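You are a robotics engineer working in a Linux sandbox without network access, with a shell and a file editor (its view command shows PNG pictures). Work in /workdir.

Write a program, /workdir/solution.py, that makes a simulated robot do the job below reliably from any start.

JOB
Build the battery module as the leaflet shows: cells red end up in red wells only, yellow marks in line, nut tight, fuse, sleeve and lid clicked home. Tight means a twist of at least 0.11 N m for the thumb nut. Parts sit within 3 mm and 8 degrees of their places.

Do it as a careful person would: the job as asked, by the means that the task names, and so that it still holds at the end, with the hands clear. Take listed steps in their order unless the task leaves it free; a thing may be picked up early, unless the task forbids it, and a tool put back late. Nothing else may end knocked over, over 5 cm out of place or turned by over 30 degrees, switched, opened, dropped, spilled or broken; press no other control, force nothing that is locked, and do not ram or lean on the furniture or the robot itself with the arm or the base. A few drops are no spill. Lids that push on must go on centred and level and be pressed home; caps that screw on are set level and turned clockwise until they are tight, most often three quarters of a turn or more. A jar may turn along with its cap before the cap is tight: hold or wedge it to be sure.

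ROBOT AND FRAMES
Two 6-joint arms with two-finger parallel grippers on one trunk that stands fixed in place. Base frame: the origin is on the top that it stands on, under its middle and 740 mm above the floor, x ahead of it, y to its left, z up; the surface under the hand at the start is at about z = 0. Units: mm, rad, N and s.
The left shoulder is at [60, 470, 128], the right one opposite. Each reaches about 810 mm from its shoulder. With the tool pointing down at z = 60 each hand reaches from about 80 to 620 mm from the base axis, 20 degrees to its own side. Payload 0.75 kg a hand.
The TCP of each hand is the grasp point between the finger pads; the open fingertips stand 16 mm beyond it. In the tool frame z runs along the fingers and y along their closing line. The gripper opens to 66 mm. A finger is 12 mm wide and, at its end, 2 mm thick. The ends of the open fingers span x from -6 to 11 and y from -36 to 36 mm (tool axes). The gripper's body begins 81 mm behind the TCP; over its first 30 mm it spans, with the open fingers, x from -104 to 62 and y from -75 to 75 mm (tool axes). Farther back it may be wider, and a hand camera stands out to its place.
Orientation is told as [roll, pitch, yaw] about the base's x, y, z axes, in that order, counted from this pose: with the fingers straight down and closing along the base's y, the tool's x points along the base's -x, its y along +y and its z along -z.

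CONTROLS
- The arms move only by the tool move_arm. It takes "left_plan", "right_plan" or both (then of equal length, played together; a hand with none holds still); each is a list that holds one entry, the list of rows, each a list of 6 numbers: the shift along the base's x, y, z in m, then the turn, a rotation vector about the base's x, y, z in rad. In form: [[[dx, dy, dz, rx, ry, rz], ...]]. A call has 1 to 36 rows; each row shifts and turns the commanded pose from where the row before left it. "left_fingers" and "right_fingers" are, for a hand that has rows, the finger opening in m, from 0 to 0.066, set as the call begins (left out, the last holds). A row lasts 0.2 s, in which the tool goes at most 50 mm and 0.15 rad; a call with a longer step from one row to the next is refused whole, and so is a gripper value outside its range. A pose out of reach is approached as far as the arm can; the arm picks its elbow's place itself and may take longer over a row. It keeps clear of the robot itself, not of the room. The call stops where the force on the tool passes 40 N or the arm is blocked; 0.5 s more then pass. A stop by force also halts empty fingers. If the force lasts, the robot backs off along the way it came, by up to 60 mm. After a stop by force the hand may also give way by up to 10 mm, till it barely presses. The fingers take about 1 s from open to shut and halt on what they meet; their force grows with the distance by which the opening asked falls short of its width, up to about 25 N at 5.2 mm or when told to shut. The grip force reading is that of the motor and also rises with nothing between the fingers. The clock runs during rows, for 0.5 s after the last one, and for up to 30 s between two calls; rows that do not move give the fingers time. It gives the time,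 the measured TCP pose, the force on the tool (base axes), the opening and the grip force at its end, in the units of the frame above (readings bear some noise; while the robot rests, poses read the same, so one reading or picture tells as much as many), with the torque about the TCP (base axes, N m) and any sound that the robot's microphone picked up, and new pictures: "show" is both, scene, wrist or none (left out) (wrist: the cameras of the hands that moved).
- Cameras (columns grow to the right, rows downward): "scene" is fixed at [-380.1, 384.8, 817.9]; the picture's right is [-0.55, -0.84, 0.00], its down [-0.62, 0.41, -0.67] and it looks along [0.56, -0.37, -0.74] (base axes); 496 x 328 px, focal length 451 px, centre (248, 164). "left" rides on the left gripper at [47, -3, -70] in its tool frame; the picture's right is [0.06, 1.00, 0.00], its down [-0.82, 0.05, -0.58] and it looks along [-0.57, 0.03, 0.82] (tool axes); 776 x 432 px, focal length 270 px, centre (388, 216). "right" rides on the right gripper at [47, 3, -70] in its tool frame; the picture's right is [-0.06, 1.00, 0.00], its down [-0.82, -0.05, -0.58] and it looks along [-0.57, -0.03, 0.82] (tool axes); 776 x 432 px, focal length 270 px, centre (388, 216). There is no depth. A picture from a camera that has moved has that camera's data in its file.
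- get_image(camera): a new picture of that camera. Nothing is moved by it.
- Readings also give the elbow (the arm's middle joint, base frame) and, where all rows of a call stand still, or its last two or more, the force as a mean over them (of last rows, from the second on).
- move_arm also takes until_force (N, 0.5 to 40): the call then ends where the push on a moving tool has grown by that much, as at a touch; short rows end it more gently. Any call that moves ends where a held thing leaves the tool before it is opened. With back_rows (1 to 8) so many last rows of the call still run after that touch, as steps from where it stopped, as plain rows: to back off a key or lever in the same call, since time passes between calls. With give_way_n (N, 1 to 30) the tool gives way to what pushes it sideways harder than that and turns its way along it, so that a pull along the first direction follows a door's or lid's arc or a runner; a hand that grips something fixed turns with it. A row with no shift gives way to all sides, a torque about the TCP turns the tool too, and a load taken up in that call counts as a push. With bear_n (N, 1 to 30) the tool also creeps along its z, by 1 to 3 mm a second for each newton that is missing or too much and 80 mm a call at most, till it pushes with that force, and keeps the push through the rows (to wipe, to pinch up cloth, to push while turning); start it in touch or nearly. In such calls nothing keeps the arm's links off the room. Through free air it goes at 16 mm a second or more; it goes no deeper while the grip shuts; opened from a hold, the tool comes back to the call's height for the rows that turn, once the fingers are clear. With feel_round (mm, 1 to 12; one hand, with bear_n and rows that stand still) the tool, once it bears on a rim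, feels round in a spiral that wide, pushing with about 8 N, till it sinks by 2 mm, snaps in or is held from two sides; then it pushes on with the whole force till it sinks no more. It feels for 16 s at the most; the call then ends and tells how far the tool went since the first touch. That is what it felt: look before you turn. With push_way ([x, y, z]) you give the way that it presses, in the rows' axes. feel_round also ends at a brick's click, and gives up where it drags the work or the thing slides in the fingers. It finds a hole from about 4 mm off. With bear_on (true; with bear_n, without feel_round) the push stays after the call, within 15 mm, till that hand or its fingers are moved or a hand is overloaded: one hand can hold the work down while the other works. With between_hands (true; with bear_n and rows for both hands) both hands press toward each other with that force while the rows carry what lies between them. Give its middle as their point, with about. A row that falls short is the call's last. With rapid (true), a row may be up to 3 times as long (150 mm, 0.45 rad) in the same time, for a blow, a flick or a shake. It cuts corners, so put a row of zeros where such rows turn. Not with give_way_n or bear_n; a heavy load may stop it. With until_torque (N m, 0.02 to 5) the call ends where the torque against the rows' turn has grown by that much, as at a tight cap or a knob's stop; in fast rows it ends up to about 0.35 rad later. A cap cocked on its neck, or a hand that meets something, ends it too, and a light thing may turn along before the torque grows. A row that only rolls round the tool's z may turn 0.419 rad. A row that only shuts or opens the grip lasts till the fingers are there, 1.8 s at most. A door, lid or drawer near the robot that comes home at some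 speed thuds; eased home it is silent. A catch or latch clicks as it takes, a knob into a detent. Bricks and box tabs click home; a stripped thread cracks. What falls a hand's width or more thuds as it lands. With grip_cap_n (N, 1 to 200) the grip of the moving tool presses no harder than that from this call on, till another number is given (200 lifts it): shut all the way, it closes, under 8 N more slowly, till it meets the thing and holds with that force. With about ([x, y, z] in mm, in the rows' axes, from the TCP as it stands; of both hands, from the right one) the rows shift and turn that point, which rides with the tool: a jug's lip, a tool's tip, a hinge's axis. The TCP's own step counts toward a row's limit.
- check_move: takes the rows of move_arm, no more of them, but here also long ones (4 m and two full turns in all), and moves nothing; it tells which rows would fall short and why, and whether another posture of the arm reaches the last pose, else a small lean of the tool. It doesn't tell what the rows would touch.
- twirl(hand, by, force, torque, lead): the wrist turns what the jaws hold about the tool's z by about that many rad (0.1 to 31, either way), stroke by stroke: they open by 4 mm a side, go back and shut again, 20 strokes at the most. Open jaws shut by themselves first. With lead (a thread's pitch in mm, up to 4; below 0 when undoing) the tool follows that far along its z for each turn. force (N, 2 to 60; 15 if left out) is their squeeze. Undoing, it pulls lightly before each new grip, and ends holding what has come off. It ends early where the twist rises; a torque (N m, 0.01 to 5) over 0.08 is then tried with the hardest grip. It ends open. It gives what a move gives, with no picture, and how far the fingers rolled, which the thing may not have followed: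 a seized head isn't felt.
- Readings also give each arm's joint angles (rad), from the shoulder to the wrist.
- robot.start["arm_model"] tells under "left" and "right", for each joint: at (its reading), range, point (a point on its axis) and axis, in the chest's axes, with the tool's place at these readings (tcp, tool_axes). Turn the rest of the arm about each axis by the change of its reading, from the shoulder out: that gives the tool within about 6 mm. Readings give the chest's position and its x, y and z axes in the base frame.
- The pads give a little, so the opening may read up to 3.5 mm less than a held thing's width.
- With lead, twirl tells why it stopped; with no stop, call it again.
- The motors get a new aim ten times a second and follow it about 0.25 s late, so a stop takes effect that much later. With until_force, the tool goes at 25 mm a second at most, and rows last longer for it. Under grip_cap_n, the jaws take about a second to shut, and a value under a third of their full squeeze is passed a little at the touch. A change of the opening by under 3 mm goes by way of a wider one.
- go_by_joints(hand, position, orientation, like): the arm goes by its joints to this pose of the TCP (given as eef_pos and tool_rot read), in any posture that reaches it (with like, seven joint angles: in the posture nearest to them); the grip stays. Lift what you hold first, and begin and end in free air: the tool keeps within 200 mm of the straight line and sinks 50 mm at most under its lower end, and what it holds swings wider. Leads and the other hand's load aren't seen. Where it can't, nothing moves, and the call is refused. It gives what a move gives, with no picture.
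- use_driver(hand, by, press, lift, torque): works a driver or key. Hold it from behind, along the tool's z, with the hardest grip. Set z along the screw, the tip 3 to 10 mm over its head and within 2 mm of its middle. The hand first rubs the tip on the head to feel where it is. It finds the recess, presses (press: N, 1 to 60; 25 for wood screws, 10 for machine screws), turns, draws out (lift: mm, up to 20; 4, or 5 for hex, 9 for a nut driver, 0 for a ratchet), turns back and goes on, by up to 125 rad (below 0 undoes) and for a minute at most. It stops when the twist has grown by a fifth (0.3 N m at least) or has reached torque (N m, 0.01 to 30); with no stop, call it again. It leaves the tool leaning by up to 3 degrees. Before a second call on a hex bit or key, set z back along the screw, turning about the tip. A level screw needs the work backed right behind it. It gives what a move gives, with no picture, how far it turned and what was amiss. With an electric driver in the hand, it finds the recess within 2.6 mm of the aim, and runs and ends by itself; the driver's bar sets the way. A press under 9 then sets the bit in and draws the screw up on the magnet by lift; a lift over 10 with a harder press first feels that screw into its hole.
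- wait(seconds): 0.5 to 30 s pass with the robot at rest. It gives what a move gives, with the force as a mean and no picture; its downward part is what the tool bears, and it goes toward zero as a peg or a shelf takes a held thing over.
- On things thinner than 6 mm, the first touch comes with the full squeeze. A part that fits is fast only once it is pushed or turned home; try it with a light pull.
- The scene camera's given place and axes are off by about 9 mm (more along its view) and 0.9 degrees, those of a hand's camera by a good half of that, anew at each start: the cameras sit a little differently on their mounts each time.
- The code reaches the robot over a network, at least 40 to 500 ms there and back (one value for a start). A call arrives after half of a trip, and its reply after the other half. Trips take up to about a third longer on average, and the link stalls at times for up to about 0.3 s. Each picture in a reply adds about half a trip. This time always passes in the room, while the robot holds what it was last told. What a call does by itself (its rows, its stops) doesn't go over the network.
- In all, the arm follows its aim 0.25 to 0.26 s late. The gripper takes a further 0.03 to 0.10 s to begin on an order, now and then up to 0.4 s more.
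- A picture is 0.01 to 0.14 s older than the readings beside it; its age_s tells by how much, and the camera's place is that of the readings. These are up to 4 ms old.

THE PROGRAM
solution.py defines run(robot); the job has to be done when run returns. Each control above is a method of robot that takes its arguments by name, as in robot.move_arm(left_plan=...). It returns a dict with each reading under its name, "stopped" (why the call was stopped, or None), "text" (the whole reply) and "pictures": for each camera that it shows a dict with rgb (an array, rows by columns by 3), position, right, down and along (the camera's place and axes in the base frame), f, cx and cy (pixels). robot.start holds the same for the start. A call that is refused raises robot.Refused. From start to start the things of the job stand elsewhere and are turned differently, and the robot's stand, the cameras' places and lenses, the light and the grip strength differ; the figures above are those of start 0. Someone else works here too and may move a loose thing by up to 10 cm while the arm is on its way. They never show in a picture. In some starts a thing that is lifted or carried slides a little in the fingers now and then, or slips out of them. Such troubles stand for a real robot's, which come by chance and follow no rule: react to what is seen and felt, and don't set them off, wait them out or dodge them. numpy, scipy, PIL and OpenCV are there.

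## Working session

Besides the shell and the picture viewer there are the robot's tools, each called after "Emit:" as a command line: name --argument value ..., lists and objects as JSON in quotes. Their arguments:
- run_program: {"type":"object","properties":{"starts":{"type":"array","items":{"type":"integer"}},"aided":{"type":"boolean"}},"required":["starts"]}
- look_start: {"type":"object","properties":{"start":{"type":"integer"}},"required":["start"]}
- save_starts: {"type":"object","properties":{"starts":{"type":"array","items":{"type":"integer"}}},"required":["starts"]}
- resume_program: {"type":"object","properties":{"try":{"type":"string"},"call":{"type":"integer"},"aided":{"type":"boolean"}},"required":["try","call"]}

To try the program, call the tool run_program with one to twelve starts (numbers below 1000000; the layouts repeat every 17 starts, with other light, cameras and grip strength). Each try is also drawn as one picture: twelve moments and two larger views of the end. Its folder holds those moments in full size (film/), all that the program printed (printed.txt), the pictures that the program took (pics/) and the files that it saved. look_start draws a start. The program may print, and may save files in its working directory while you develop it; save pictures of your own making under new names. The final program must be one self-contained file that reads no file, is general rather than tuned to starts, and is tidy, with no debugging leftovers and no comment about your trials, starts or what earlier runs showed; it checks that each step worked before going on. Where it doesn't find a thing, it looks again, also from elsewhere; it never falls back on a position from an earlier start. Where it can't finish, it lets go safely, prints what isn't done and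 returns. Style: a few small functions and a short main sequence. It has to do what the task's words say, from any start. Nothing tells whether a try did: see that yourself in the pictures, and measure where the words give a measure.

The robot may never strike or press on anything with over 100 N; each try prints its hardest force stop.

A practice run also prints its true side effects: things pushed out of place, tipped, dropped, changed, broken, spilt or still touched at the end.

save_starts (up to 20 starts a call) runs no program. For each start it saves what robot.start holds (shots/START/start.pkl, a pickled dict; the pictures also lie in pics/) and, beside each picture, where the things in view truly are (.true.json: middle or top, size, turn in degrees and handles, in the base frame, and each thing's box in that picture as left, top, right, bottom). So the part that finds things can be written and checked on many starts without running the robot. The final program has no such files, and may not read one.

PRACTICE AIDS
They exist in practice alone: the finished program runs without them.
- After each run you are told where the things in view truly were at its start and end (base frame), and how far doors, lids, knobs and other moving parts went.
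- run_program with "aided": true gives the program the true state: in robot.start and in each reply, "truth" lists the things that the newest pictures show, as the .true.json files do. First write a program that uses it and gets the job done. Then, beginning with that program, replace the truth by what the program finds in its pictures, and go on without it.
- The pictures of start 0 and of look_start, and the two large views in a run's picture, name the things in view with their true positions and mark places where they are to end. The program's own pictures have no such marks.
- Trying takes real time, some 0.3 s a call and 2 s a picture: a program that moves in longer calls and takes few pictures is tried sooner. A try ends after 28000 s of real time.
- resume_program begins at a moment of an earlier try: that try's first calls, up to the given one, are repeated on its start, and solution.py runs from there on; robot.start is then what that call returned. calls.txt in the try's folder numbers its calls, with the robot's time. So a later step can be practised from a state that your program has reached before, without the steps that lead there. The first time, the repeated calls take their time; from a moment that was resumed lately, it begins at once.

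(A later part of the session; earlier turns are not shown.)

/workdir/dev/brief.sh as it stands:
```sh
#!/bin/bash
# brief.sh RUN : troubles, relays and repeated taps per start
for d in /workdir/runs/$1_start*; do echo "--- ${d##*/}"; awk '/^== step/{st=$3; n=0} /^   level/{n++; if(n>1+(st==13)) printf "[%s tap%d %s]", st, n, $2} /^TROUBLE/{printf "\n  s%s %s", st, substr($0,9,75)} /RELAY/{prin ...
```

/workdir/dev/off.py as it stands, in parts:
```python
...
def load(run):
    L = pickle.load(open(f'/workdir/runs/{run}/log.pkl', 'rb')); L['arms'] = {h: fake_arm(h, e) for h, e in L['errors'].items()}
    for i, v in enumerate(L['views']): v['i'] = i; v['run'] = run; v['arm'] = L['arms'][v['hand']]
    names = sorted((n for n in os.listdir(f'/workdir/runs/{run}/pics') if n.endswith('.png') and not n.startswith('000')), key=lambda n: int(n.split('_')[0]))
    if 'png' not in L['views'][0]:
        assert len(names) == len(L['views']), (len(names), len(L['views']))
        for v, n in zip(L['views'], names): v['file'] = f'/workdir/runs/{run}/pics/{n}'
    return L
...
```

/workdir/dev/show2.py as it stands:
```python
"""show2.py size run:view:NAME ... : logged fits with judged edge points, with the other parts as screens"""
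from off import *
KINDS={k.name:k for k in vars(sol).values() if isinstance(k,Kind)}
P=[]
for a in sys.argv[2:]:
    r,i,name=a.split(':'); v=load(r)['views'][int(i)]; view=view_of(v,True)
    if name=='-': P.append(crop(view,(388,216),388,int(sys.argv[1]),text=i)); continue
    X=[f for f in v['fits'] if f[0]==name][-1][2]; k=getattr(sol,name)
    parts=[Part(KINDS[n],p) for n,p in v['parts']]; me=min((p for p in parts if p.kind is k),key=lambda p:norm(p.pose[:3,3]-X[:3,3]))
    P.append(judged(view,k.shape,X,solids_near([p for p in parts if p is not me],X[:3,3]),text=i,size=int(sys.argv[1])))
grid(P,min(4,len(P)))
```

Emit:
run_program --starts '[64,65,66,67,68,69,70,71,72,73,74,75]' --aided true

```text
start 64: the program ran to its end; ended at 1226 s after 672 calls; force stops 0; side effects: mod sleeve is still touched; picture: runs/052_start64/film.png
truly, at the start (base frame, mm): battery cell middle [163.0, 184.0, 35.0], turned -26.0 degrees; battery cell middle [255.0, 244.0, 43.0], turned -91.0 degrees; battery cell middle [308.0, 294.0, 43.0], turned -91.0 degrees; battery cell middle [255.0, 194.0, 43.0], turned -91.0 degrees; battery cell middle [307.0, 194.0, 43.0], turned -91.0 degrees; battery cell middle [181.0, 83.0, 35.0], turned 172.0 degrees; battery cell middle [307.0, 244.0, 43.0], turned -91.0 degrees; link plate middle [374.0, 47.0, 25.0], turned -162.0 degrees; contact pillar middle [460.0, -213.0, 8.0], turned -75.0 degrees; contact pillar middle [210.0, -120.0, 8.0], turned 30.0 degrees; control board middle [112.0, -37.0, 8.0], turned 156.0 degrees; thumb nut middle [145.0, -151.0, 10.0], turned 55.0 degrees; pink fuse middle [244.0, -166.0, 12.0], turned -170.0 degrees; module sleeve middle [343.0, -171.0, 68.0], turned -108.0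 degrees; module lid middle [445.0, -338.0, 8.0], turned -12.0 degrees; module foot middle [231.0, 0.0, 31.0], turned -90.0 degrees
truly, at the end (base frame, mm): battery cell middle [214.0, 12.0, 60.0], turned -3.0 degrees; battery cell middle [256.0, 12.0, 60.0], turned -172.0 degrees; battery cell middle [214.0, -12.0, 60.0], turned -85.0 degrees; battery cell middle [235.0, 0.0, 60.0], turned 169.0 degrees; battery cell middle [235.0, 24.0, 60.0], turned -115.0 degrees; link plate middle [231.0, -8.0, 114.0], turned -94.0 degrees; contact pillar middle [210.0, -6.0, 109.0], turned -71.0 degrees; contact pillar middle [253.0, -9.0, 113.0], turned 177.0 degrees; control board middle [230.0, -10.0, 126.0], turned -93.0 degrees; thumb nut middle [229.0, -12.0, 137.0], turned 20.0 degrees; pink fuse middle [228.0, -38.0, 134.0], turned -92.0 degrees; module sleeve middle [229.0, -36.0, 249.0], turned -112.0 degrees; module lid middle [445.0, -338.0, 8.0], turned -12.0 degrees; cell board middle [278.0, 221.0, 11.0], turned -90.0 degrees; module foot middle [231.0, 0.0, 31.0], turned -91.0 degrees; parts board middle [210.0, -295.0, 8.0], turned -90.0 degrees
Not built in: sleeve, lid (right hand out of reach, approached as far as the arm can).

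start 65: the program ran to its end; ended at 1356 s after 738 calls; force stops 0; side effects: none; picture: runs/052_start65/film.png
truly, at the start (base frame, mm): battery cell middle [135.0, 316.0, 35.0], turned -58.0 degrees; battery cell middle [128.0, 146.0, 35.0], turned -27.0 degrees; battery cell middle [400.0, 241.0, 43.0], turned -109.0 degrees; battery cell middle [318.0, 163.0, 43.0], turned -109.0 degrees; battery cell middle [367.0, 146.0, 43.0], turned -109.0 degrees; battery cell middle [194.0, -140.0, 35.0], turned 56.0 degrees; battery cell middle [384.0, 194.0, 43.0], turned -109.0 degrees; link plate middle [396.0, -75.0, 25.0], turned -83.0 degrees; control board middle [585.0, -278.0, 16.0], turned 55.0 degrees; thumb nut middle [411.0, -366.0, 10.0], turned 83.0 degrees; pink fuse middle [309.0, -192.0, 12.0], turned -37.0 degrees; module sleeve middle [383.0, -238.0, 68.0], turned -85.0 degrees; module lid middle [584.0, -343.0, 8.0], turned 8.0 degrees; module foot middle [281.0, -50.0, 31.0], turned -90.0 degrees; cell board middle [351.0, 178.0, 11.0], turned -109.0 degrees; leaflet middle [607.0, 101.0, 133.0], turned -103.0 degrees
truly, at the end (base frame, mm): module sleeve middle [284.0, -50.0, 93.0], turned -90.0 degrees; module lid middle [284.0, -50.0, 161.0], turned 89.0 degrees; parts board middle [260.0, -345.0, 8.0], turned -90.0 degrees; cell board middle [344.0, 184.0, 11.0], turned -109.0 degrees; ring binder middle [660.0, -650.0, 159.0], turned -88.0 degrees; pencil middle [693.0, -494.0, 89.0], turned -29.0 degrees; pen middle [696.0, -525.0, 75.0], turned 29.0 degrees

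start 66: the program ran to its end; ended at 1724 s after 930 calls; force stops 0; side effects: none; picture: runs/052_start66/film.png
truly, at the start (base frame, mm): battery cell middle [132.0, 272.0, 35.0], turned -57.0 degrees; battery cell middle [314.0, 390.0, 43.0], turned -88.0 degrees; battery cell middle [364.0, 442.0, 43.0], turned -88.0 degrees; battery cell middle [316.0, 340.0, 43.0], turned -88.0 degrees; battery cell middle [368.0, 342.0, 43.0], turned -88.0 degrees; battery cell middle [153.0, 154.0, 35.0], turned -39.0 degrees; battery cell middle [366.0, 392.0, 43.0], turned -88.0 degrees; link plate middle [277.0, -38.0, 25.0], turned -16.0 degrees; contact pillar middle [54.0, 93.0, 8.0], turned 164.0 degrees; contact pillar middle [351.0, 23.0, 8.0], turned 172.0 degrees; control board middle [314.0, -254.0, 12.0], turned -163.0 degrees; thumb nut middle [189.0, -250.0, 18.0], turned -38.0 degrees; pink fuse middle [364.0, -43.0, 12.0], turned -153.0 degrees; module sleeve middle [460.0, -32.0, 68.0], turned -50.0 degrees; module lid middle [462.0, -197.0, 8.0], turned -118.0 degrees; ring binder middle [660.0, -500.0, 159.0], turned -88.0 degrees
truly, at the end (base frame, mm): battery cell middle [285.0, 75.0, 60.0], turned 103.0 degrees; battery cell middle [264.0, 88.0, 60.0], turned -107.0 degrees; battery cell middle [264.0, 112.0, 60.0], turned -4.0 degrees; battery cell middle [285.0, 124.0, 60.0], turned -140.0 degrees; link plate middle [285.0, 100.0, 110.0], turned -93.0 degrees; contact pillar middle [263.0, 101.0, 107.0], turned -33.0 degrees; control board middle [286.0, 99.0, 122.0], turned -92.0 degrees; thumb nut middle [285.0, 100.0, 138.0], turned -61.0 degrees; pink fuse middle [364.0, -43.0, 12.0], turned -153.0 degrees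; module sleeve middle [460.0, -32.0, 68.0], turned -50.0 degrees; module lid middle [462.0, -197.0, 8.0], turned -118.0 degrees; module foot middle [281.0, 100.0, 31.0], turned -91.0 degrees; leaflet middle [518.0, 272.0, 133.0], turned -93.0 degrees; cell board middle [338.0, 366.0, 11.0], turned -87.0 degrees; parts board middle [217.0, -199.0, 8.0], turned -80.0 degrees; ring binder middle [660.0, -500.0, 159.0], turned -88.0 degrees
call budget spent in step 11

start 67: the program ran to its end; ended at 1356 s after 764 calls; force stops 0; side effects: none; picture: runs/052_start67/film.png
truly, at the start (base frame, mm): battery cell middle [264.0, 451.0, 35.0], turned 73.0 degrees; battery cell middle [336.0, 301.0, 43.0], turned -99.0 degrees; battery cell middle [395.0, 342.0, 43.0], turned -99.0 degrees; battery cell middle [329.0, 251.0, 43.0], turned -99.0 degrees; battery cell middle [380.0, 244.0, 43.0], turned -99.0 degrees; battery cell middle [165.0, 168.0, 35.0], turned -140.0 degrees; battery cell middle [388.0, 293.0, 43.0], turned -99.0 degrees; link plate middle [414.0, 34.0, 25.0], turned -178.0 degrees; thumb nut middle [191.0, -252.0, 10.0], turned -68.0 degrees; pink fuse middle [286.0, -208.0, 20.0], turned -45.0 degrees; module sleeve middle [383.0, -90.0, 68.0], turned 103.0 degrees; module lid middle [455.0, -277.0, 8.0], turned 143.0 degrees; ring binder middle [660.0, -550.0, 159.0], turned -88.0 degrees; parts board middle [303.0, -272.0, 8.0], turned -75.0 degrees; cell board middle [358.0, 272.0, 11.0], turned -99.0 degrees; pencil middle [693.0, -394.0, 89.0], turned -29.0 degrees
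truly, at the end (base frame, mm): battery cell middle [286.0, 26.0, 60.0], turned 153.0 degrees; battery cell middle [286.0, 74.0, 60.0], turned -139.0 degrees; battery cell middle [264.0, 37.0, 60.0], turned -113.0 degrees; battery cell middle [264.0, 62.0, 60.0], turned -128.0 degrees; link plate middle [285.0, 50.0, 110.0], turned -90.0 degrees; contact pillar middle [263.0, 50.0, 107.0], turned 78.0 degrees; control board middle [285.0, 50.0, 122.0], turned -89.0 degrees; thumb nut middle [285.0, 50.0, 133.0], turned -28.0 degrees; pink fuse middle [286.0, 23.0, 135.0], turned -90.0 degrees; module sleeve middle [285.0, 50.0, 93.0], turned -90.0 degrees; module lid middle [285.0, 50.0, 161.0], turned -90.0 degrees; cell board middle [354.0, 274.0, 11.0], turned -97.0 degrees; parts board middle [300.0, -275.0, 8.0], turned -73.0 degrees; ring binder middle [660.0, -550.0, 159.0], turned -88.0 degrees; leaflet middle [574.0, 160.0, 133.0], turned -91.0 degrees; pencil middle [693.0, -394.0, 89.0], turned -29.0 degrees

start 68: the program ran to its end; ended at 1336 s after 718 calls; force stops 0; side effects: none; picture: runs/052_start68/film.png
truly, at the start (base frame, mm): battery cell middle [82.0, 242.0, 35.0], turned -32.0 degrees; battery cell middle [245.0, 208.0, 43.0], turned -58.0 degrees; battery cell middle [263.0, 278.0, 43.0], turned -58.0 degrees; battery cell middle [272.0, 166.0, 43.0], turned -58.0 degrees; battery cell middle [316.0, 193.0, 43.0], turned -58.0 degrees; battery cell middle [105.0, 27.0, 35.0], turned -120.0 degrees; battery cell middle [289.0, 236.0, 43.0], turned -58.0 degrees; link plate middle [76.0, -181.0, 25.0], turned 12.0 degrees; contact pillar middle [343.0, 54.0, 8.0], turned 147.0 degrees; control board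 middle [304.0, -422.0, 8.0], turned -164.0 degrees; thumb nut middle [119.0, -331.0, 10.0], turned 142.0 degrees; pink fuse middle [443.0, -184.0, 12.0], turned -112.0 degrees; module sleeve middle [329.0, -214.0, 68.0], turned -82.0 degrees; module lid middle [388.0, -405.0, 8.0], turned 49.0 degrees; module foot middle [231.0, -50.0, 31.0], turned -90.0 degrees; leaflet middle [543.0, 77.0, 133.0], turned -81.0 degrees
truly, at the end (base frame, mm): module sleeve middle [235.0, -50.0, 93.0], turned -89.0 degrees; module lid middle [235.0, -50.0, 161.0], turned 92.0 degrees; parts board middle [210.0, -345.0, 8.0], turned -90.0 degrees; cell board middle [274.0, 205.0, 11.0], turned -57.0 degrees; ring binder middle [610.0, -650.0, 159.0], turned -88.0 degrees; pencil middle [643.0, -494.0, 89.0], turned -29.0 degrees; pen middle [646.0, -525.0, 75.0], turned 29.0 degrees; marker pen middle [673.0, -493.0, 72.0], turned 17.0 degrees; pen middle [669.0, -538.0, 75.0], turned 91.0 degrees; pen pot middle [670.0, -510.0, 49.0], turned -90.0 degrees; pen middle [695.0, -496.0, 75.0], turned -152.0 degrees

start 69: the program ran to its end; ended at 1537 s after 995 calls; force stops 0; side effects: mod fuse is still touched; picture: runs/052_start69/film.png
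truly, at the start (base frame, mm): battery cell middle [152.0, 289.0, 35.0], turned 97.0 degrees; battery cell middle [106.0, 194.0, 35.0], turned -45.0 degrees; battery cell middle [365.0, 301.0, 43.0], turned -100.0 degrees; battery cell middle [296.0, 211.0, 43.0], turned -100.0 degrees; battery cell middle [348.0, 202.0, 43.0], turned -100.0 degrees; battery cell middle [127.0, -5.0, 35.0], turned -151.0 degrees; battery cell middle [356.0, 251.0, 43.0], turned -100.0 degrees; link plate middle [238.0, -84.0, 25.0], turned -3.0 degrees; contact pillar middle [223.0, -166.0, 16.0], turned 155.0 degrees; control board middle [375.0, -239.0, 23.0], turned -49.0 degrees; thumb nut middle [226.0, -370.0, 10.0], turned -26.0 degrees; pink fuse middle [309.0, -259.0, 6.0], turned 147.0 degrees; module sleeve middle [386.0, -95.0, 68.0], turned -88.0 degrees; module lid middle [381.0, -242.0, 8.0], turned -49.0 degrees; cell board middle [326.0, 231.0, 11.0], turned -100.0 degrees; ring binder middle [660.0, -550.0, 159.0], turned -88.0 degrees
truly, at the end (base frame, mm): battery cell middle [283.0, 26.0, 60.0], turned -115.0 degrees; battery cell middle [263.0, 38.0, 60.0], turned -122.0 degrees; battery cell middle [263.0, 63.0, 60.0], turned -137.0 degrees; link plate middle [282.0, 55.0, 110.0], turned -91.0 degrees; control board middle [281.0, 55.0, 123.0], turned -92.0 degrees; thumb nut middle [281.0, 56.0, 133.0], turned -65.0 degrees; pink fuse middle [284.0, 28.0, 153.0], turned 87.0 degrees; module sleeve middle [386.0, -95.0, 68.0], turned -88.0 degrees; module lid middle [381.0, -242.0, 8.0], turned -49.0 degrees; module foot middle [280.0, 50.0, 31.0], turned -90.0 degrees; cell board middle [322.0, 234.0, 11.0], turned -100.0 degrees; parts board middle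 [224.0, -237.0, 8.0], turned -78.0 degrees; leaflet middle [585.0, 172.0, 133.0], turned -101.0 degrees; ring binder middle [660.0, -550.0, 159.0], turned -88.0 degrees; pencil middle [693.0, -394.0, 89.0], turned -29.0 degrees; pen middle [696.0, -425.0, 75.0], turned 29.0 degrees
call budget spent in step 12

start 70: the program ran to its end; ended at 1753 s after 1017 calls; force stops 0; side effects: none; picture: runs/052_start70/film.png
truly, at the start (base frame, mm): battery cell middle [174.0, 366.0, 35.0], turned -21.0 degrees; battery cell middle [298.0, 312.0, 43.0], turned -95.0 degrees; battery cell middle [354.0, 356.0, 43.0], turned -95.0 degrees; battery cell middle [127.0, 243.0, 35.0], turned 123.0 degrees; battery cell middle [345.0, 257.0, 43.0], turned -95.0 degrees; battery cell middle [189.0, 33.0, 35.0], turned 134.0 degrees; battery cell middle [349.0, 307.0, 43.0], turned -95.0 degrees; link plate middle [166.0, 154.0, 25.0], turned 106.0 degrees; control board middle [488.0, -249.0, 16.0], turned -145.0 degrees; thumb nut middle [92.0, -16.0, 10.0], turned -157.0 degrees; pink fuse middle [362.0, -301.0, 12.0], turned -164.0 degrees; module sleeve middle [373.0, -83.0, 68.0], turned -70.0 degrees; module lid middle [440.0, -207.0, 8.0], turned -75.0 degrees; module foot middle [281.0, 50.0, 31.0], turned -90.0 degrees; cell board middle [321.0, 284.0, 11.0], turned -95.0 degrees; parts board middle [187.0, -227.0, 8.0], turned -109.0 degrees
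truly, at the end (base frame, mm): module sleeve middle [285.0, 50.0, 93.0], turned -96.0 degrees; module lid middle [285.0, 50.0, 161.0], turned -96.0 degrees; cell board middle [319.0, 285.0, 11.0], turned -95.0 degrees; parts board middle [187.0, -227.0, 8.0], turned -109.0 degrees; ring binder middle [660.0, -550.0, 159.0], turned -88.0 degrees; leaflet middle [602.0, 201.0, 133.0], turned -98.0 degrees; pencil middle [693.0, -394.0, 89.0], turned -29.0 degrees; pen middle [696.0, -425.0, 75.0], turned 29.0 degrees

start 71: the program ran to its end; ended at 1203 s after 745 calls; force stops 0; side effects: none; picture: runs/052_start71/film.png
truly, at the start (base frame, mm): battery cell middle [60.0, 288.0, 35.0], turned 179.0 degrees; battery cell middle [247.0, 250.0, 43.0], turned -77.0 degrees; battery cell middle [287.0, 311.0, 43.0], turned -77.0 degrees; battery cell middle [258.0, 202.0, 43.0], turned -77.0 degrees; battery cell middle [309.0, 213.0, 43.0], turned -77.0 degrees; battery cell middle [146.0, -65.0, 35.0], turned -111.0 degrees; battery cell middle [298.0, 262.0, 43.0], turned -77.0 degrees; link plate middle [28.0, 137.0, 25.0], turned 65.0 degrees; thumb nut middle [440.0, -373.0, 10.0], turned 86.0 degrees; pink fuse middle [153.0, 29.0, 12.0], turned -116.0 degrees; module sleeve middle [429.0, -134.0, 68.0], turned 166.0 degrees; module lid middle [416.0, -249.0, 8.0], turned -89.0 degrees; ring binder middle [610.0, -600.0, 159.0], turned -88.0 degrees; pencil middle [643.0, -444.0, 89.0], turned -29.0 degrees; pen middle [646.0, -475.0, 75.0], turned 29.0 degrees; pen middle [669.0, -488.0, 75.0], turned 91.0 degrees
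truly, at the end (base frame, mm): module sleeve middle [234.0, 0.0, 93.0], turned -90.0 degrees; module lid middle [234.0, 0.0, 161.0], turned -90.0 degrees; parts board middle [224.0, -264.0, 8.0], turned -89.0 degrees; cell board middle [275.0, 235.0, 11.0], turned -76.0 degrees; ring binder middle [610.0, -600.0, 159.0], turned -88.0 degrees; pencil middle [643.0, -444.0, 89.0], turned -29.0 degrees; pen middle [646.0, -475.0, 75.0], turned 29.0 degrees; leaflet middle [542.0, 166.0, 133.0], turned -93.0 degrees; pen middle [669.0, -488.0, 75.0], turned 91.0 degrees; marker pen middle [673.0, -443.0, 72.0], turned 17.0 degrees; pen pot middle [671.0, -460.0, 49.0], turned -90.0 degrees; pencil middle [698.0, -475.0, 89.0], turned 150.0 degrees; pen middle [695.0, -446.0, 75.0], turned -152.0 degrees

start 72: the program ran to its end; ended at 1264 s after 777 calls; force stops 0; side effects: none; picture: runs/052_start72/film.png
truly, at the start (base frame, mm): battery cell middle [114.0, 324.0, 35.0], turned 66.0 degrees; battery cell middle [345.0, 283.0, 43.0], turned -110.0 degrees; battery cell middle [411.0, 312.0, 43.0], turned -110.0 degrees; battery cell middle [328.0, 236.0, 43.0], turned -110.0 degrees; battery cell middle [377.0, 218.0, 43.0], turned -110.0 degrees; battery cell middle [178.0, 83.0, 35.0], turned 96.0 degrees; battery cell middle [394.0, 265.0, 43.0], turned -110.0 degrees; link plate middle [248.0, -146.0, 25.0], turned -2.0 degrees; contact pillar middle [368.0, -396.0, 8.0], turned 122.0 degrees; control board middle [486.0, -256.0, 23.0], turned -48.0 degrees; thumb nut middle [163.0, 12.0, 10.0], turned -96.0 degrees; module sleeve middle [407.0, -108.0, 68.0], turned -7.0 degrees; module lid middle [494.0, -255.0, 8.0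], turned -146.0 degrees; module foot middle [281.0, 0.0, 31.0], turned -90.0 degrees; cell board middle [361.0, 250.0, 11.0], turned -110.0 degrees; parts board middle [260.0, -295.0, 8.0], turned -90.0 degrees
truly, at the end (base frame, mm): link plate middle [283.0, 0.0, 110.0], turned -90.0 degrees; control board middle [283.0, 0.0, 122.0], turned -92.0 degrees; thumb nut middle [283.0, 0.0, 133.0], turned -133.0 degrees; pink fuse middle [282.0, -27.0, 135.0], turned -92.0 degrees; module sleeve middle [284.0, 0.0, 93.0], turned -89.0 degrees; module lid middle [284.0, 0.0, 161.0], turned -87.0 degrees; parts board middle [260.0, -295.0, 8.0], turned -90.0 degrees; cell board middle [358.0, 252.0, 11.0], turned -110.0 degrees; ring binder middle [660.0, -600.0, 159.0], turned -88.0 degrees; pencil middle [693.0, -444.0, 89.0], turned -29.0 degrees; pen middle [696.0, -475.0, 75.0], turned 29.0 degrees

start 73: the program ran to its end; ended at 1076 s after 703 calls; force stops 0; side effects: none; picture: runs/052_start73/film.png
truly, at the start (base frame, mm): battery cell middle [216.0, 130.0, 35.0], turned -114.0 degrees; battery cell middle [295.0, 60.0, 43.0], turned -86.0 degrees; battery cell middle [344.0, 114.0, 43.0], turned -86.0 degrees; battery cell middle [72.0, -85.0, 35.0], turned -143.0 degrees; battery cell middle [351.0, 14.0, 43.0], turned -86.0 degrees; battery cell middle [71.0, -221.0, 35.0], turned -19.0 degrees; battery cell middle [347.0, 64.0, 43.0], turned -86.0 degrees; link plate middle [161.0, -285.0, 25.0], turned 83.0 degrees; contact pillar middle [424.0, -153.0, 8.0], turned 123.0 degrees; contact pillar middle [332.0, -167.0, 8.0], turned 138.0 degrees; control board middle [443.0, -425.0, 18.0], turned -110.0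 degrees; thumb nut middle [192.0, -589.0, 10.0], turned -119.0 degrees; pink fuse middle [375.0, -129.0, 12.0], turned -150.0 degrees; module sleeve middle [376.0, -316.0, 68.0], turned -97.0 degrees; module lid middle [493.0, -441.0, 8.0], turned 84.0 degrees; cell board middle [323.0, 37.0, 11.0], turned -86.0 degrees
truly, at the end (base frame, mm): module sleeve middle [235.0, -150.0, 93.0], turned -89.0 degrees; module lid middle [235.0, -150.0, 161.0], turned 91.0 degrees; parts board middle [210.0, -445.0, 8.0], turned -90.0 degrees; module foot middle [231.0, -150.0, 31.0], turned -89.0 degrees; pencil middle [643.0, -594.0, 89.0], turned -29.0 degrees; pen middle [646.0, -625.0, 75.0], turned 29.0 degrees; ring binder middle [610.0, -750.0, 159.0], turned -88.0 degrees; marker pen middle [673.0, -593.0, 72.0], turned 17.0 degrees

start 74: the program ran to its end; ended at 1319 s after 882 calls; force stops 0; side effects: mod sleeve is still touched; picture: runs/052_start74/film.png
truly, at the start (base frame, mm): battery cell middle [159.0, 250.0, 35.0], turned 174.0 degrees; battery cell middle [267.0, 267.0, 43.0], turned -109.0 degrees; battery cell middle [333.0, 297.0, 43.0], turned -109.0 degrees; battery cell middle [251.0, 220.0, 43.0], turned -109.0 degrees; battery cell middle [300.0, 203.0, 43.0], turned -109.0 degrees; battery cell middle [391.0, -28.0, 35.0], turned 128.0 degrees; battery cell middle [316.0, 250.0, 43.0], turned -109.0 degrees; link plate middle [130.0, -77.0, 25.0], turned -97.0 degrees; contact pillar middle [251.0, -114.0, 8.0], turned -150.0 degrees; contact pillar middle [482.0, -241.0, 8.0], turned -123.0 degrees; control board middle [173.0, -303.0, 8.0], turned -90.0 degrees; thumb nut middle [202.0, -443.0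, 10.0], turned -24.0 degrees; pink fuse middle [339.0, -419.0, 12.0], turned -128.0 degrees; module sleeve middle [440.0, -110.0, 68.0], turned -99.0 degrees; module lid middle [409.0, -332.0, 8.0], turned -53.0 degrees; module foot middle [281.0, 0.0, 31.0], turned -90.0 degrees
truly, at the end (base frame, mm): battery cell middle [256.0, 0.0, 69.0], turned -138.0 degrees; battery cell middle [277.0, 11.0, 75.0], turned -135.0 degrees; link plate middle [270.0, -28.0, 117.0], turned -89.0 degrees; control board middle [268.0, -30.0, 128.0], turned -90.0 degrees; thumb nut middle [267.0, -33.0, 139.0], turned 17.0 degrees; pink fuse middle [266.0, -60.0, 134.0], turned -87.0 degrees; module sleeve middle [268.0, -34.0, 145.0], turned -82.0 degrees; module lid middle [409.0, -332.0, 8.0], turned -53.0 degrees; module foot middle [277.0, -5.0, 40.0], turned -89.0 degrees; cell board middle [277.0, 240.0, 11.0], turned -108.0 degrees; parts board middle [260.0, -295.0, 8.0], turned -90.0 degrees; leaflet middle [617.0, 77.0, 133.0], turned -91.0 degrees
Not built in: sleeve, lid (right hand out of reach, approached as far as the arm can).

start 75: the program ran to its end; ended at 1415 s after 787 calls; force stops 0; side effects: none; picture: runs/052_start75/film.png
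truly, at the start (base frame, mm): battery cell middle [194.0, 124.0, 35.0], turned 136.0 degrees; battery cell middle [336.0, 191.0, 43.0], turned -106.0 degrees; battery cell middle [400.0, 224.0, 43.0], turned -106.0 degrees; battery cell middle [322.0, 143.0, 43.0], turned -106.0 degrees; battery cell middle [372.0, 128.0, 43.0], turned -106.0 degrees; battery cell middle [228.0, 14.0, 35.0], turned -132.0 degrees; battery cell middle [386.0, 176.0, 43.0], turned -106.0 degrees; link plate middle [47.0, -123.0, 25.0], turned 21.0 degrees; contact pillar middle [392.0, -238.0, 8.0], turned -38.0 degrees; control board middle [307.0, -549.0, 8.0], turned 168.0 degrees; thumb nut middle [176.0, -114.0, 10.0], turned -40.0 degrees; pink fuse middle [218.0, -465.0, 20.0], turned -174.0 degrees; module sleeve middle [305.0, -240.0, 68.0], turned 77.0 degrees; module lid middle [455.0, -425.0, 8.0], turned -150.0 degrees; cell board middle [354.0, 159.0, 11.0], turned -106.0 degrees; leaflet middle [582.0, 111.0, 133.0], turned -90.0 degrees
truly, at the end (base frame, mm): module sleeve middle [284.0, -100.0, 93.0], turned -88.0 degrees; module lid middle [284.0, -100.0, 161.0], turned -90.0 degrees; parts board middle [245.0, -429.0, 8.0], turned -82.0 degrees; cell board middle [348.0, 165.0, 11.0], turned -106.0 degrees; module foot middle [280.0, -100.0, 31.0], turned -89.0 degrees; pencil middle [693.0, -544.0, 89.0], turned -29.0 degrees; ring binder middle [660.0, -700.0, 159.0], turned -88.0 degrees
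```

```bash
cd /workdir/dev; ./brief.sh 052 | cut -c1-170 | head -90
```

```text
--- 052_start64

  s9 389 the pillar is not in the fingers
  s9 395 the pillar is not in the fingers
  s9 403 the pillar is not in the fingers
  s9 409 the pillar is not in the fingers
  s11 579 stopped in row 29 (right hand): the torque grew by the amount asked; th
  s13 625 the sleeve is not where it was
  s13 648 the link plate is not seen at its place
  s13 650 right hand out of reach, approached as far as the arm can
  s13 652 right hand out of reach, approached as far as the arm can
  s13 654 right hand out of reach, approached as far as the arm can
  s13 656 right hand out of reach, approached as far as the arm can
  s13 658 right hand out of reach, approached as far as the arm can
  s13 660 right hand out of reach, approached as far as the arm can
--- 052_start65

  s11 554 stopped in row 30 (right hand): the torque grew by the amount asked; th
  s12 568 the fuse is too close to something
  s12 RELAY 568 0.0 sleeve
--- 052_start66

  s10 RELAY 409 5.4 control
  s10 421 stopped in row 8 (right hand): the held thing left the tool; the comman
  s10 RELAY 469 5.4 control
  s11 530 no thumb nut can be taken
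  s11 577 no thumb nut can be taken
  s11 624 no thumb nut can be taken
  s11 671 no thumb nut can be taken
  s11 718 no thumb nut can be taken
  s11 765 no thumb nut can be taken
  s11 812 no thumb nut can be taken
  s11 RELAY 859 12.1 thumb
  s11 862 the thumb nut is not where it was
  s11 RELAY 862 3.8 thumb
--- 052_start67

  s9 RELAY 374 9.3 pillar
  s11 RELAY 481 3.8 thumb
  s11 602 stopped in row 31 (left hand): the torque grew by the amount asked; the
  s13 RELAY 647 4.2 sleeve
--- 052_start68
[10 tap2 0.9]
  s11 472 the thumb nut is too close to something
  s11 473 right hand out of reach, approached as far as the arm can
  s11 474 right hand out of reach, approached as far as the arm can
  s11 RELAY 474 4.7 thumb
  s11 588 stopped in row 25 (right hand): the torque grew by the amount asked; th
--- 052_start69

  s11 RELAY 461 4.3 thumb
  s11 586 stopped in row 31 (left hand): the torque grew by the amount asked; the
  s12 RELAY 595 9.1 fuse
  s12 638 the fuse is not seen in the fingers
  s12 674 the fuse is not seen in the fingers[12 tap2 0.0][12 tap3 -0.2][12 tap4 5.3][12 tap5 -1.5]
  s12 847 the fuse is not seen in the fingers[12 tap6 -0.2][12 tap7 -0.3][12 tap8 6.3][12 tap9 -0.2][12 tap10 -0.5]
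--- 052_start70

  s7 304 the link plate is not where it was
  s8 RELAY 335 7.6 pillar[10 tap2 20.3][10 tap3 20.1][10 tap4 0.5]
  s11 RELAY 518 4.7 thumb
  s11 640 stopped in row 32 (left hand): the torque grew by the amount asked; the[13 tap3 0.7][13 tap4 -0.4][13 tap5 0.3][13 tap6 1.2][13 tap7 7.1][13 tap8 -0.3][13 tap9 
--- 052_start71

  s8 350 the pillar is not where it was
  s11 558 stopped in row 32 (right hand): the torque grew by the amount asked; th
  s12 RELAY 566 6.2 fuse[13 tap3 -1.0]
--- 052_start72

  s11 560 stopped in row 29 (left hand): the torque grew by the amount asked; the
--- 052_start73
[3 tap2 0.7][6 tap2 29.1][6 tap3 28.1][6 tap4 29.4][6 tap5 23.9]
  s11 571 stopped in row 31 (right hand): the torque grew by the amount asked; th
--- 052_start74
[1 tap2 0.5]
  s11 RELAY 483 5.3 thumb
  s11 601 stopped in row 30 (right hand): the torque grew by the amount asked; th[13 tap3 -6.7][13 tap4 -8.5][13 tap5 0.9][13 tap6 5.9][13 tap7 -2.9][13 tap8 -8.4]
  s13 856 the sleeve is not seen in the fingers
  s13 858 right hand out of reach, approached as far as the arm can
  s13 860 right hand out of reach, approached as far as the arm can
  s13 862 right hand out of reach, approached as far as the arm can
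  s13 864 right hand out of reach, approached as far as the arm can
  s13 866 right hand out of reach, approached as far as the arm can
  s13 868 right hand out of reach, approached as far as the arm can
  s13 870 right hand out of reach, approached as far as the arm can
  s13 872 right hand out of reach, approached as far as the arm can
  s13 874 right hand out of reach, approached as far as the arm can
  s13 876 right hand out of reach, approached as far as the arm can
--- 052_start75
[1 tap2 0.8][2 tap2 28.5][2 tap3 28.7][2 tap4 0.3]
```

```bash
cd /workdir && for r in 65 67 68 70 71 72 73 75 64 74; do echo "$r: $(grep -E "heard|== step 1[234]" runs/052_start$r/notes.txt | awk '/== step/{printf "| "; next} {match($0,/F \[[^]]*\]/); f=substr($0,RSTART+3,RLENGTH-4); n=split(f,a," "); match($0,/heard.: .[a-z, ]*/); printf "%s %s %s %s; ", $1,$3,a[n],substr($0,RSTART+9,RLENGTH-9)}')"; done; awk '/== step 12/{p=1} p' runs/052_start69/notes.txt | grep -v 'fit JIG' | cut -c1-150 | sed -n '1,3p;34,112p' | grep -v -E ' (glide|let_go|grip) ' | head -70
```

```text
65: | 622 bear 7.6 snap; | 677 bear 7.5 snap; | 713 bear 12.8 snap, pop; 733 grip 7.5 snap; 
67: | 643 bear 6.4 snap; | 725 bear 5.5 snap; | 759 bear 3.7 snap; 
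68: | 625 bear 10.3 snap; | 678 bear 5.1 snap; | 713 bear 9.3 snap; 
70: | 687 bear 7.6 snap; | 945 bear 4.7 snap; | 990 bear 14.6 snap, pop; 1012 grip 6.9 snap; 
71: | 626 bear 9.9 snap; | 705 bear 0. snap; | 740 bear 16.8 snap; 
72: | 603 bear 5. snap; | 663 bear 2.1 snap; | 752 bear 16.3 snap, pop; 772 grip 8.3 snap; 
73: | 606 bear 9.7 snap; | 662 bear 5.7 snap; | 698 bear 12.2 snap; 
75: | 672 bear 10.3 snap; | 726 bear 2.5 snap; | 765 bear 12.8 snap, pop; 782 grip 8. snap; 
64: | 618 bear 8.9 snap; | 
74: | 642 bear 9.5 snap; | 
== step 12 fuse 595
PLAN 595 9.1 2s right fuse RELAY [ 298. -261.   13.   -0.   45. -176.] [ 184. -101.   25.    0.  -45.  150.]
  596 l travel     [300.2 450.1 247.6   0.  -17.1  -0. ] F [ 5.2 -1.   4.8] w 66.0  
  629 r lift       [177.9 -98.4  50.9   0.9 -15.3 152.4] F [-0.4 -0.6 -5.8] w 13.0  
    v124 fit FUSE 0.55 n27 [ 174.5  -97.3   25.2   -2.7   -0.4 -119.3] d [ -0.9  -2.5  -0.4 -35.5   9.  -30.8]
  631 r travel     [281.9  23.7 187.3  -0.5 -13.1  91.4] F [0.9 4.6 3.9] w 13.0  
  632 r travel     [285.2  21.1 179.6   0.6 -12.   91.2] F [ -8.1 -12.7  -4.6] w 13.0  
    v125 fit FUSE 0.34 n17 [285.   22.6 153.6   1.5  -1.  177.6] d [  0.6   0.5   0.3  15.  -16.  -33.4]
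    v125 fit FUSE 0.34 n17 [285.   22.6 153.6   1.5  -1.  177.6] d [  0.6   0.5   0.3  15.  -16.  -33.4]
    v125 fit BOARD 0.91 n241 [288.9  48.4 115.3  -0.1  -0.2  -2.5] d [  1.3  -2.4   0.1   0.2  -0.2 -34.7]
  634 r line_up    [286.2  18.4 169.2   0.8 -11.8  89.5] F [ 6.8 15.3  2.7] w 13.0  
    v126 fit FUSE 0.33 n14 [286.2  19.2 144.    0.9   0.1 178.4] d [0.  0.7 0.4 0.7 7.7 9.5]
    v126 fit FUSE 0.33 n14 [286.2  19.2 144.    0.9   0.1 178.4] d [0.  0.7 0.4 0.7 7.7 9.5]
    v126 fit BOARD 0.90 n205 [288.8  48.1 115.6  -0.1  -0.3  -2.9] d [ 0.1 -0.1  0.1 -0.1 -0.3 -6.1]
    v127 fit FUSE 0.26 n12 [286.8  18.6 136.3   1.4  -1.  176.4] d [  0.4   0.8   0.7   7.5 -11.8 -15.6]
    v127 fit FUSE 0.26 n12 [286.8  18.6 136.3   1.4  -1.  176.4] d [  0.4   0.8   0.7   7.5 -11.8 -15.6]
TROUBLE 638 the fuse is not seen in the fingers
  640 r lift       [287.5  18.1 194.3   0.5 -12.5  89.5] F [ -7.2 -12.3  -4.9] w 13.0  
    v128 fit FUSE 0.44 n21 [287.1  19.1 169.1   1.1  -1.4 177.3] d [  0.6   1.2   0.8  15.6 -25.   -7.3]
  642 r travel     [202.  -32.1  57.5  -0.4 -13.1  92.5] F [0.9 1.8 4.5] w 13.0  
    v129 fit FUSE 0.51 n24 [ 202.2  -30.4   31.7   -0.6   -0.7 -177.5] d [ -0.1  -0.6  -0.5 -17.8  -3.8  42.2]
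  644 r put_down   [204.5 -34.3  35.   -0.7 -12.2  90. ] F [1.6 1.  2.9] w 13.0  
  651 r ease       [204.1 -29.7  26.2  -1.2 -13.2  90.2] F [0.4 0.4 6.8] w 12.8  
  652 r ease       [204.  -29.9  26.2  -1.1 -13.1  90.1] F [1.2 0.8 4.4] w 12.8  
  653 r ease       [203.3 -31.1  26.2  -1.  -12.8  90.1] F [1.3 1.4 3. ] w 12.8  
PLAN 656 2.1 0s right fuse build [204. -31.  28.   0. -15.  90.] [287.  19. 151.  -0. -15.  87.]
  657 r travel     [204.5 -31.   71.7   0.6 -14.9  89.9] F [-0.6  1.7  3.6] w 50.0  
    v130 fit FUSE 0.62 n38 [203.1 -29.8   0.3  -0.9  -0.3 179.3] d [  1.    1.6  -0.1 -11.3  -2.6 -15.1]
  659 r take_hold  [203.3 -33.   47.6   0.8 -15.4  89.2] F [1.  0.8 3.9] w 28.0  
    v131 fit FUSE 0.67 n47 [203.1 -29.8   0.5  -1.1  -0.4 179.5] d [ 0.  -0.   0.1 -2.5 -2.9  3.3]
  665 r lift       [202.1 -34.3  48.8   1.5 -13.9  89.1] F [ 0.9 -0.8 -5.6] w 13.0  
    v132 fit FUSE 0.52 n24 [ 201.8  -31.6   23.    -0.6   -1.9 -179.5] d [ -0.7  -1.9  -0.3 -23.2  -4.2  18.1]
  667 r travel     [287.4  15.3 179.5  -0.1 -12.8  86. ] F [ -5.9 -12.9  -4. ] w 13.0  
    v133 fit FUSE 0.39 n18 [288.   17.  153.9   0.3   0.5 175. ] d [  0.3   0.3   0.5  -2.7  11.6 -33.2]
    v133 fit BOARD 0.90 n218 [289.   48.2 115.5  -0.1  -0.3  -3. ] d [ 0.  -0.   0.1  0.1 -0.3 -2.5]
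  669 r line_up    [286.3  17.4 173.3   0.3 -12.5  87.8] F [ -6.4 -12.7  -3.8] w 13.0  
    v134 fit FUSE 0.46 n21 [286.6  18.7 148.2  -0.4   1.3 176.7] d [ -0.2   0.4   0.4 -17.   21.   -3.3]
    v134 fit BOARD 0.93 n218 [289.   48.3 115.6  -0.1  -0.4  -3.1] d [ 0.2  0.   0.1  0.2 -0.2 -0.8]
    v135 fit FUSE 0.24 n11 [286.8  19.7 136.8   0.2   0.4 176.1] d [  0.1   0.2   0.1   6.7 -12.7  -9. ]
    v135 fit FUSE 0.24 n11 [286.8  19.7 136.8   0.2   0.4 176.1] d [  0.1   0.2   0.1   6.7 -12.7  -9. ]
TROUBLE 674 the fuse is not seen in the fingers
  676 r lift       [287.   18.7 190.4   0.2 -12.7  88.1] F [ -7.6 -12.2  -4.5] w 13.0  
    v136 fit FUSE 0.53 n25 [287.   19.3 166.3  -2.5   1.5 176.1] d [  0.1   0.8   0.9 -34.3   2.9 -17.3]
  678 r travel     [135.8  74.9  59.7   2.3 -10.3  91.7] F [-0.3  1.7  3.3] w 12.8  
    v137 fit FUSE 0.54 n26 [135.3  74.8  35.   -1.6  -1.4 179.4] d [ -0.1  -0.6  -0.5 -26.4 -16.2 -13.3]
  680 r put_down   [138.2  74.6  35.3   1.4  -8.6  92.4] F [ -1.3 -14.4  -0.1] w 12.8  
  687 r ease       [135.9  77.3  27.5   1.1  -9.6  92.5] F [2.  3.  7.2] w 12.8  
  688 r ease       [135.8  77.2  27.5   1.1  -9.6  92.5] F [1.9 0.4 2.3] w 12.8  
PLAN 691 1.9 0s left fuse build [136.  78.  31.  -0.   1. -90.] [287.  21. 152.   0.  -0. -93.]
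  692 r travel     [ 301.5 -449.3  246.6    0.6  -16.6   -0. ] F [3.7 2.8 4.5] w 65.6  
```

```bash
cd /workdir/dev && awk '/== step 12/{p=1} p' ../runs/052_start69/notes.txt | grep -E 'fit FUSE|PLAN' | head -9 | cut -c1-150; python - <<'EOF'
import pickle
L = pickle.load(open('/workdir/runs/052_start69/log.pkl', 'rb'))
for i in (118, 122, 130): print([t for t in L['views'][i]['truth'] if t['name'] == 'pink fuse'])
EOF
python show2.py 200 052_start69:118:FUSE 052_start69:119:FUSE 052_start69:122:FUSE 052_start69:130:FUSE 052_start69:135:FUSE
```

```text
PLAN 595 9.1 2s right fuse RELAY [ 298. -261.   13.   -0.   45. -176.] [ 184. -101.   25.    0.  -45.  150.]
    v118 fit FUSE 0.66 n37 [ 321.6 -258.4    6.5   90.1    0.1  -86.1] d [-1.4 -0.5  1.6  1.3  5.8 -1.2]
    v119 fit FUSE 0.70 n46 [ 320.5 -258.6    8.2   90.1    0.1  -86.1] d [ 0.1  1.6  1.1  0.4 -0.4  0.6]
    v120 fit FUSE 0.71 n20 [ 322.1 -258.4   34.5   90.2   -0.7  -84.4] d [-0.3 -0.7  0.3 19.7 20.6  1.5]
    v121 fit FUSE 0.64 n29 [ 178.   -99.2   35.    -3.6    0.3 -121.8] d [  0.3   1.3   0.9 -69.9   5.3 -30. ]
PLAN 620 1.4 0s right fuse build [180. -98.  30.  -1. -15. 150.] [287.  24. 152.  -0. -15.  90.]
    v122 fit FUSE 0.63 n45 [ 174.6  -96.7    0.7   -0.5    0.5 -117.8] d [  1.6  -2.8  -1.5 -10.   -6.5  39.2]
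    v123 fit FUSE 0.58 n41 [ 174.7  -96.7    0.2   -0.5    0.6 -117.8] d [-0.1  0.1 -0.5 -1.   1.9  0.6]
    v124 fit FUSE 0.55 n27 [ 174.5  -97.3   25.2   -2.7   -0.4 -119.3] d [ -0.9  -2.5  -0.4 -35.5   9.  -30.8]
[{'name': 'pink fuse', 'centre': [309.0, -259.0, 6.0], 'size': [12.0, 14.0, 24.0], 'yaw': 147.0, 'tilt': 90, 'foot_top_z': [0.0, 12.0]}]
[]
[{'name': 'pink fuse', 'centre': [199.0, -30.0, 12.0], 'size': [12.0, 14.0, 24.0], 'yaw': 88.0, 'tilt': 180, 'foot_top_z': [0.0, 24.0]}]
```

View /workdir/tmp/a.png

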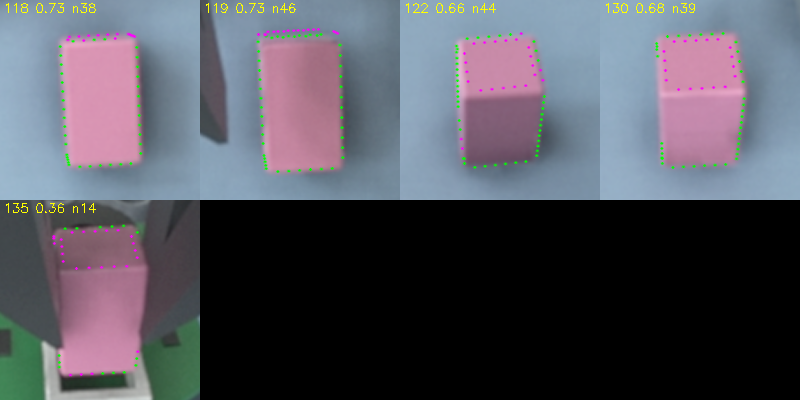

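```bash
cd /workdir && sed -n '60,123p' src/70_plan.py; sed -n '/^def blobs/,/^def find_parts/p;/^def turn_to_label/,$p' src/60_finding.py; grep -n 'SURE' src/60_finding.py | head -1
```

```text
def best_transfer(bench, room, part, goal, step=None, limit=np.inf):
    """The easiest way to bring a part to the goal in one hold, if one costs less than the limit."""
    best, holds = NO_PLAN, part.kind.grips
    for arm, (width, opening) in itertools.product(bench.arms, {grip[1:] for grip in holds}):
        taking, leaving = effort(bench, room, arm, opening), effort(bench, room, arm, width + 6, step)
        for grip in holds:
            cost = taking(part.pose @ grip.pose) if grip[1:] == (width, opening) else np.inf
            for turn in part.kind.turns if cost < limit else ():
                total = cost + 1.5 * leaving(goal @ turn @ grip.pose)
                if total < limit:
                    best, limit = Plan(total, part, arm, grip, goal @ turn, step), total
    return best


def rests(bench, room, part, lying=False, away_from=None):
    """Poses in which the part can be put down on bare table, at spots that are handy for the arms."""
    free = cv2.erode(bench.bare & (room.heights[0] < 2), disc(24 + (part.kind.middle if lying else part.kind.radius)))
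    handy = -norm(MAP_SPOTS - bench.jig[:2, 3], axis=2) - 0.5 * norm(MAP_SPOTS - part.middle[:2], axis=2)
    handy[(free == 0) | (away_from is not None and norm(MAP_SPOTS - away_from[:2], axis=2) < 170)] = -FAR
    stances = ([shift(z=part.kind.radius) @ rest @ shift(z=-part.kind.middle) for rest in LYING[0][::2]] if lying
               else ends(70) if part.kind is CELL else turns(12)[:max(12 // len(part.kind.turns), 1)])
    for _ in range(10):
        _, best, _, cell = cv2.minMaxLoc(handy)
        if best > -FAR:
            yield from (shift(*MAP_SPOTS[cell[::-1]]) @ stance for stance in stances)
        cv2.circle(handy, cell, 70 // MAP_STEP, -FAR, -1)


def best_relay(bench, part, goal, step, limit=np.inf, lying=False):
    """The easiest way to put the part down where another hold can bring it to the goal."""
    best, room = NO_PLAN, bench.room(part)
    for rest in rests(bench, room, part, lying):
        onward = best_transfer(bench, room, Part(part.kind, rest), goal, step, limit - DETOUR).cost + DETOUR
        plan = best_transfer(bench, room, part, rest, None, 2 * (limit - onward)) if onward < limit else NO_PLAN
        if plan.arm:
            best = plan._replace(cost=onward + plan.cost / 2)
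            limit = best.cost
    return best


def rearrangements(bench, part):
    """Ways to help a part that cannot be stood up as it is: to lay it down otherwise, or to move what is near it."""
    for stand in itertools.islice(rests(bench, bench.room(part), part), 2):
        yield best_relay(bench, part, stand, None, lying=True)
    for other in sorted(bench.loose, key=lambda other: norm((other.middle - part.middle)[:2]) - 2 * other.middle[2]):
        if other is not part and norm((other.middle - part.middle)[:2]) < 160:
            room = bench.room(other)
            yield cheapest(best_transfer(bench, room, other, rest) for rest in rests(bench, room, other, False, part.middle))


def choose(bench, step):
    """What to do next for a step: to build a part in, or first to put something down elsewhere."""
    goal, parts = bench.host(step).pose @ step.place, [part for part in bench.loose if part.kind is step.kind]
    best = cheapest(best_transfer(bench, bench.room(part), part, goal, step) for part in parts)
    for part in parts:
        if best.cost > DETOUR + 3:
            best = cheapest([best, best_relay(bench, part, goal, step, best.cost - 2)])
    for plan in itertools.chain([best], *(rearrangements(bench, part) for part in parts)):
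        if plan.arm:
            return plan
    bench.loose = [part for part in bench.loose if part not in parts]
    raise Trouble(f'no {step.kind.name} can be taken')
def blobs(views, paint, heights, radius, count, where=WITHIN_REACH):
    """The points where the views agree best on a round patch of the paint at each of the heights, after their scores."""
    votes = np.min([sum(overhead(view, view.showing(paint), height) for view in views)
                    / (sum(overhead(view, view.steepness, height) for view in views) + 0.7) for height in heights], 0)
    votes, patches = cv2.GaussianBlur(votes, (0, 0), 1.2), 0
    for angle in around(16):
        inner, outer = (np.roll(votes, np.rint(size * turn_z(angle)[:2, 0] / MAP_STEP).astype(int), (0, 1))
                        for size in (radius - 7, radius + 6))
        patches += np.sqrt(np.maximum(inner - outer, 0)) * where / 16
    for _ in range(count):
        _, best, _, cell = cv2.minMaxLoc(patches)
        if best > 0.15:
            yield best, np.r_[MAP_CORNER + MAP_STEP * np.array(cell[::-1]), sum(heights) / len(heights)]
        cv2.circle(patches, cell, int(1.7 * radius / MAP_STEP), 0, -1)


def best_views(views, kind, point, others):
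    """The views that show a part at the point best."""
    corners = point + np.array(list(itertools.product((-0.7, 0.7), repeat=3))) * [kind.radius, kind.radius, kind.middle]

    def worth(view):
        open_way = view.frames(view.project(corners)) & (cast(others + view.fingers, view.eye, corners - view.eye)[0] > 0.97)
        shown = sample(view.steepness + view.showing(kind.paint), view.project(point)[None, None])[0, 0]
        return (0.1 + open_way.mean()) ** 2 * shown / norm(point - view.eye)

    return sorted(views, key=worth, reverse=True)[:3]


def find_foot(views):
    """The best sighting of the foot in the views of an arm whose errors are not yet known."""
    for yaw in np.radians([0, 20, -20, 40, -40]):
        fits = []
        for view in views:
            for _, point in blobs([view], 'red', [45], 35, 2):
                guess = shift(*point[:2]) @ turn_z(yaw)
                fits.append(seek_shape(view, LANDMARK, guess, UNCALIBRATED, scatter(guess, FOOT_SCATTER)))
        best = max(fits, key=lambda fit: fit.share * fit.count, default=None)
        if best and best.share > 0.5:
            return shift(*best.pose[:2, 3]) @ turn_z(heading(best.pose[:, 0]))
    return None


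def leeway(kind, pose, spread):
    """A spread along the base's axes as one along the part's own; a round part is not turned."""
    own = (spread.reshape(2, 3) @ np.abs(pose[:3, :3])).ravel()
    return own if len(kind.turns) < 4 else np.r_[own[:5], 1]


def likeliest(views, shape, pose, point, others):
    """The pose near the given one in which the shape's edges match the views best, after its score."""
    for reach, blur in (([16, 16, 7, 0, 0, 270], 2.6), ([5, 5, 4, 0, 0, 130], 1.5)):
        moves = scatter(shift(*point), np.array(reach), 400)
        scores = sum(view.scores(placed(shape, pose), moves, others, blur) for view in views)
        pose = moves[scores.argmax()] @ pose
    return scores.max(), pose


def find_at(views, kind, point, postures, others):
    """The best fit of a part whose middle is near the point; it tries the postures till one fits well."""
    views, fits = best_views(views, kind, point, others), []
    for rests, tilt in postures:
        poses = [shift(*(point - carry(rest, kind.middle * UP))) @ rest for rest in rests]
        scene = others + Part(kind, poses[0]).holder
        guesses = sorted((likeliest(views, kind.shape, pose, point, scene) for pose in poses), key=lambda guess: -guess[0])
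        spread = np.array([6, 6, 6, tilt, tilt, 200])
        fits += [fit_shape(views, kind.shape, guess, leeway(kind, guess, spread), scene, (4, 3, 2, 2))
                 for _, guess in guesses[:3]]
        if max(fit.share for fit in fits) > kind.proof + 0.22:
            break
    return max(fits, key=lambda fit: fit.share)


def find_parts(bench, views, kind, anyhow):
def turn_to_label(views, sleeve):
    """Turns the sleeve's pose to where the views show its label, lighter than the wall above, or cannot rule it out."""
    angles = around(120) - np.pi
    outward = -np.c_[np.cos(angles), np.sin(angles), 0 * angles]
    points, votes = carry(sleeve.pose, 43 * outward + np.outer([60, 75, 90, 114], UP)[:, None]), 0
    for view in views:
        pixels, rays = view.project(points), points - view.eye
        facing = -(rays * (outward @ sleeve.pose[:3, :3].T)).sum(2) / norm(rays, axis=2)
        clear = view.frames(pixels) & (cast(view.fingers, view.eye, np.vstack(rays))[0].reshape(4, -1) > 1)
        light = np.log(view.colours(pixels)[..., 0] + 20)
        votes += (np.maximum(facing - 0.2, 0) * clear.all(0) * np.clip(4 * (light - light[3] - 0.45), -1, 1))[:3].sum(0)
    best = max(range(120), key=lambda turn: np.roll(votes, 13 - turn)[:27].sum() - 0.5 * abs(angles[turn]))
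    sleeve.pose = sleeve.pose @ turn_z(angles[best])


def hidden_heights(views):
    """For each place, up to which height no view has seen bare table through it."""
    heights, hidden = np.zeros(MAP_SIZE, np.float32), True
    tables = [cv2.erode(np.uint8((norm((view.tints() - MEAN_TINTS[0]) * [1, 1, 0.4], axis=2) < 0.1) & (view.steepness > 0)), None)
              for view in views]
    for level in range(0, 260, 20):
        hidden &= sum(overhead(view, table, level) for view, table in zip(views, tables)) == 0
        heights[hidden] = level + 20
    return heights


def chart(views):
    """The heights of the robot and of the tall things at the back, the places where parts may be, and the bare places."""
    hidden, fixed, ahead = hidden_heights(views), own_body(), MAP_SPOTS[..., 0]
    bare = cv2.morphologyEx(np.uint8(hidden == 0), cv2.MORPH_OPEN, disc(20))
    table = cv2.fillConvexPoly(0 * bare, cv2.convexHull(cv2.findNonZero(bare)), 1)
    tall = cv2.morphologyEx(np.uint8(hidden > 150), cv2.MORPH_CLOSE, disc(8)) & cv2.erode(table, disc(16)) & (ahead > 400)
    count, labels, boxes, _ = cv2.connectedComponentsWithStats(cv2.morphologyEx(tall, cv2.MORPH_OPEN, disc(24)))
    for label in range(1, count):
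        if ahead[labels == label].max() > 620:
            leans_back = boxes[label, cv2.CC_STAT_WIDTH] * MAP_STEP > 330
            depth = MAP_STEP * np.cumsum(np.cumsum(labels == label, 0) > 0, 0)
            fixed = np.maximum(fixed, np.float32(np.minimum(depth * (2.2 if leans_back else 200), 320)))
    return fixed, WITHIN_REACH * table * (fixed < 13), bare
8:SURE, LIKELY = 0.5, 0.2
```

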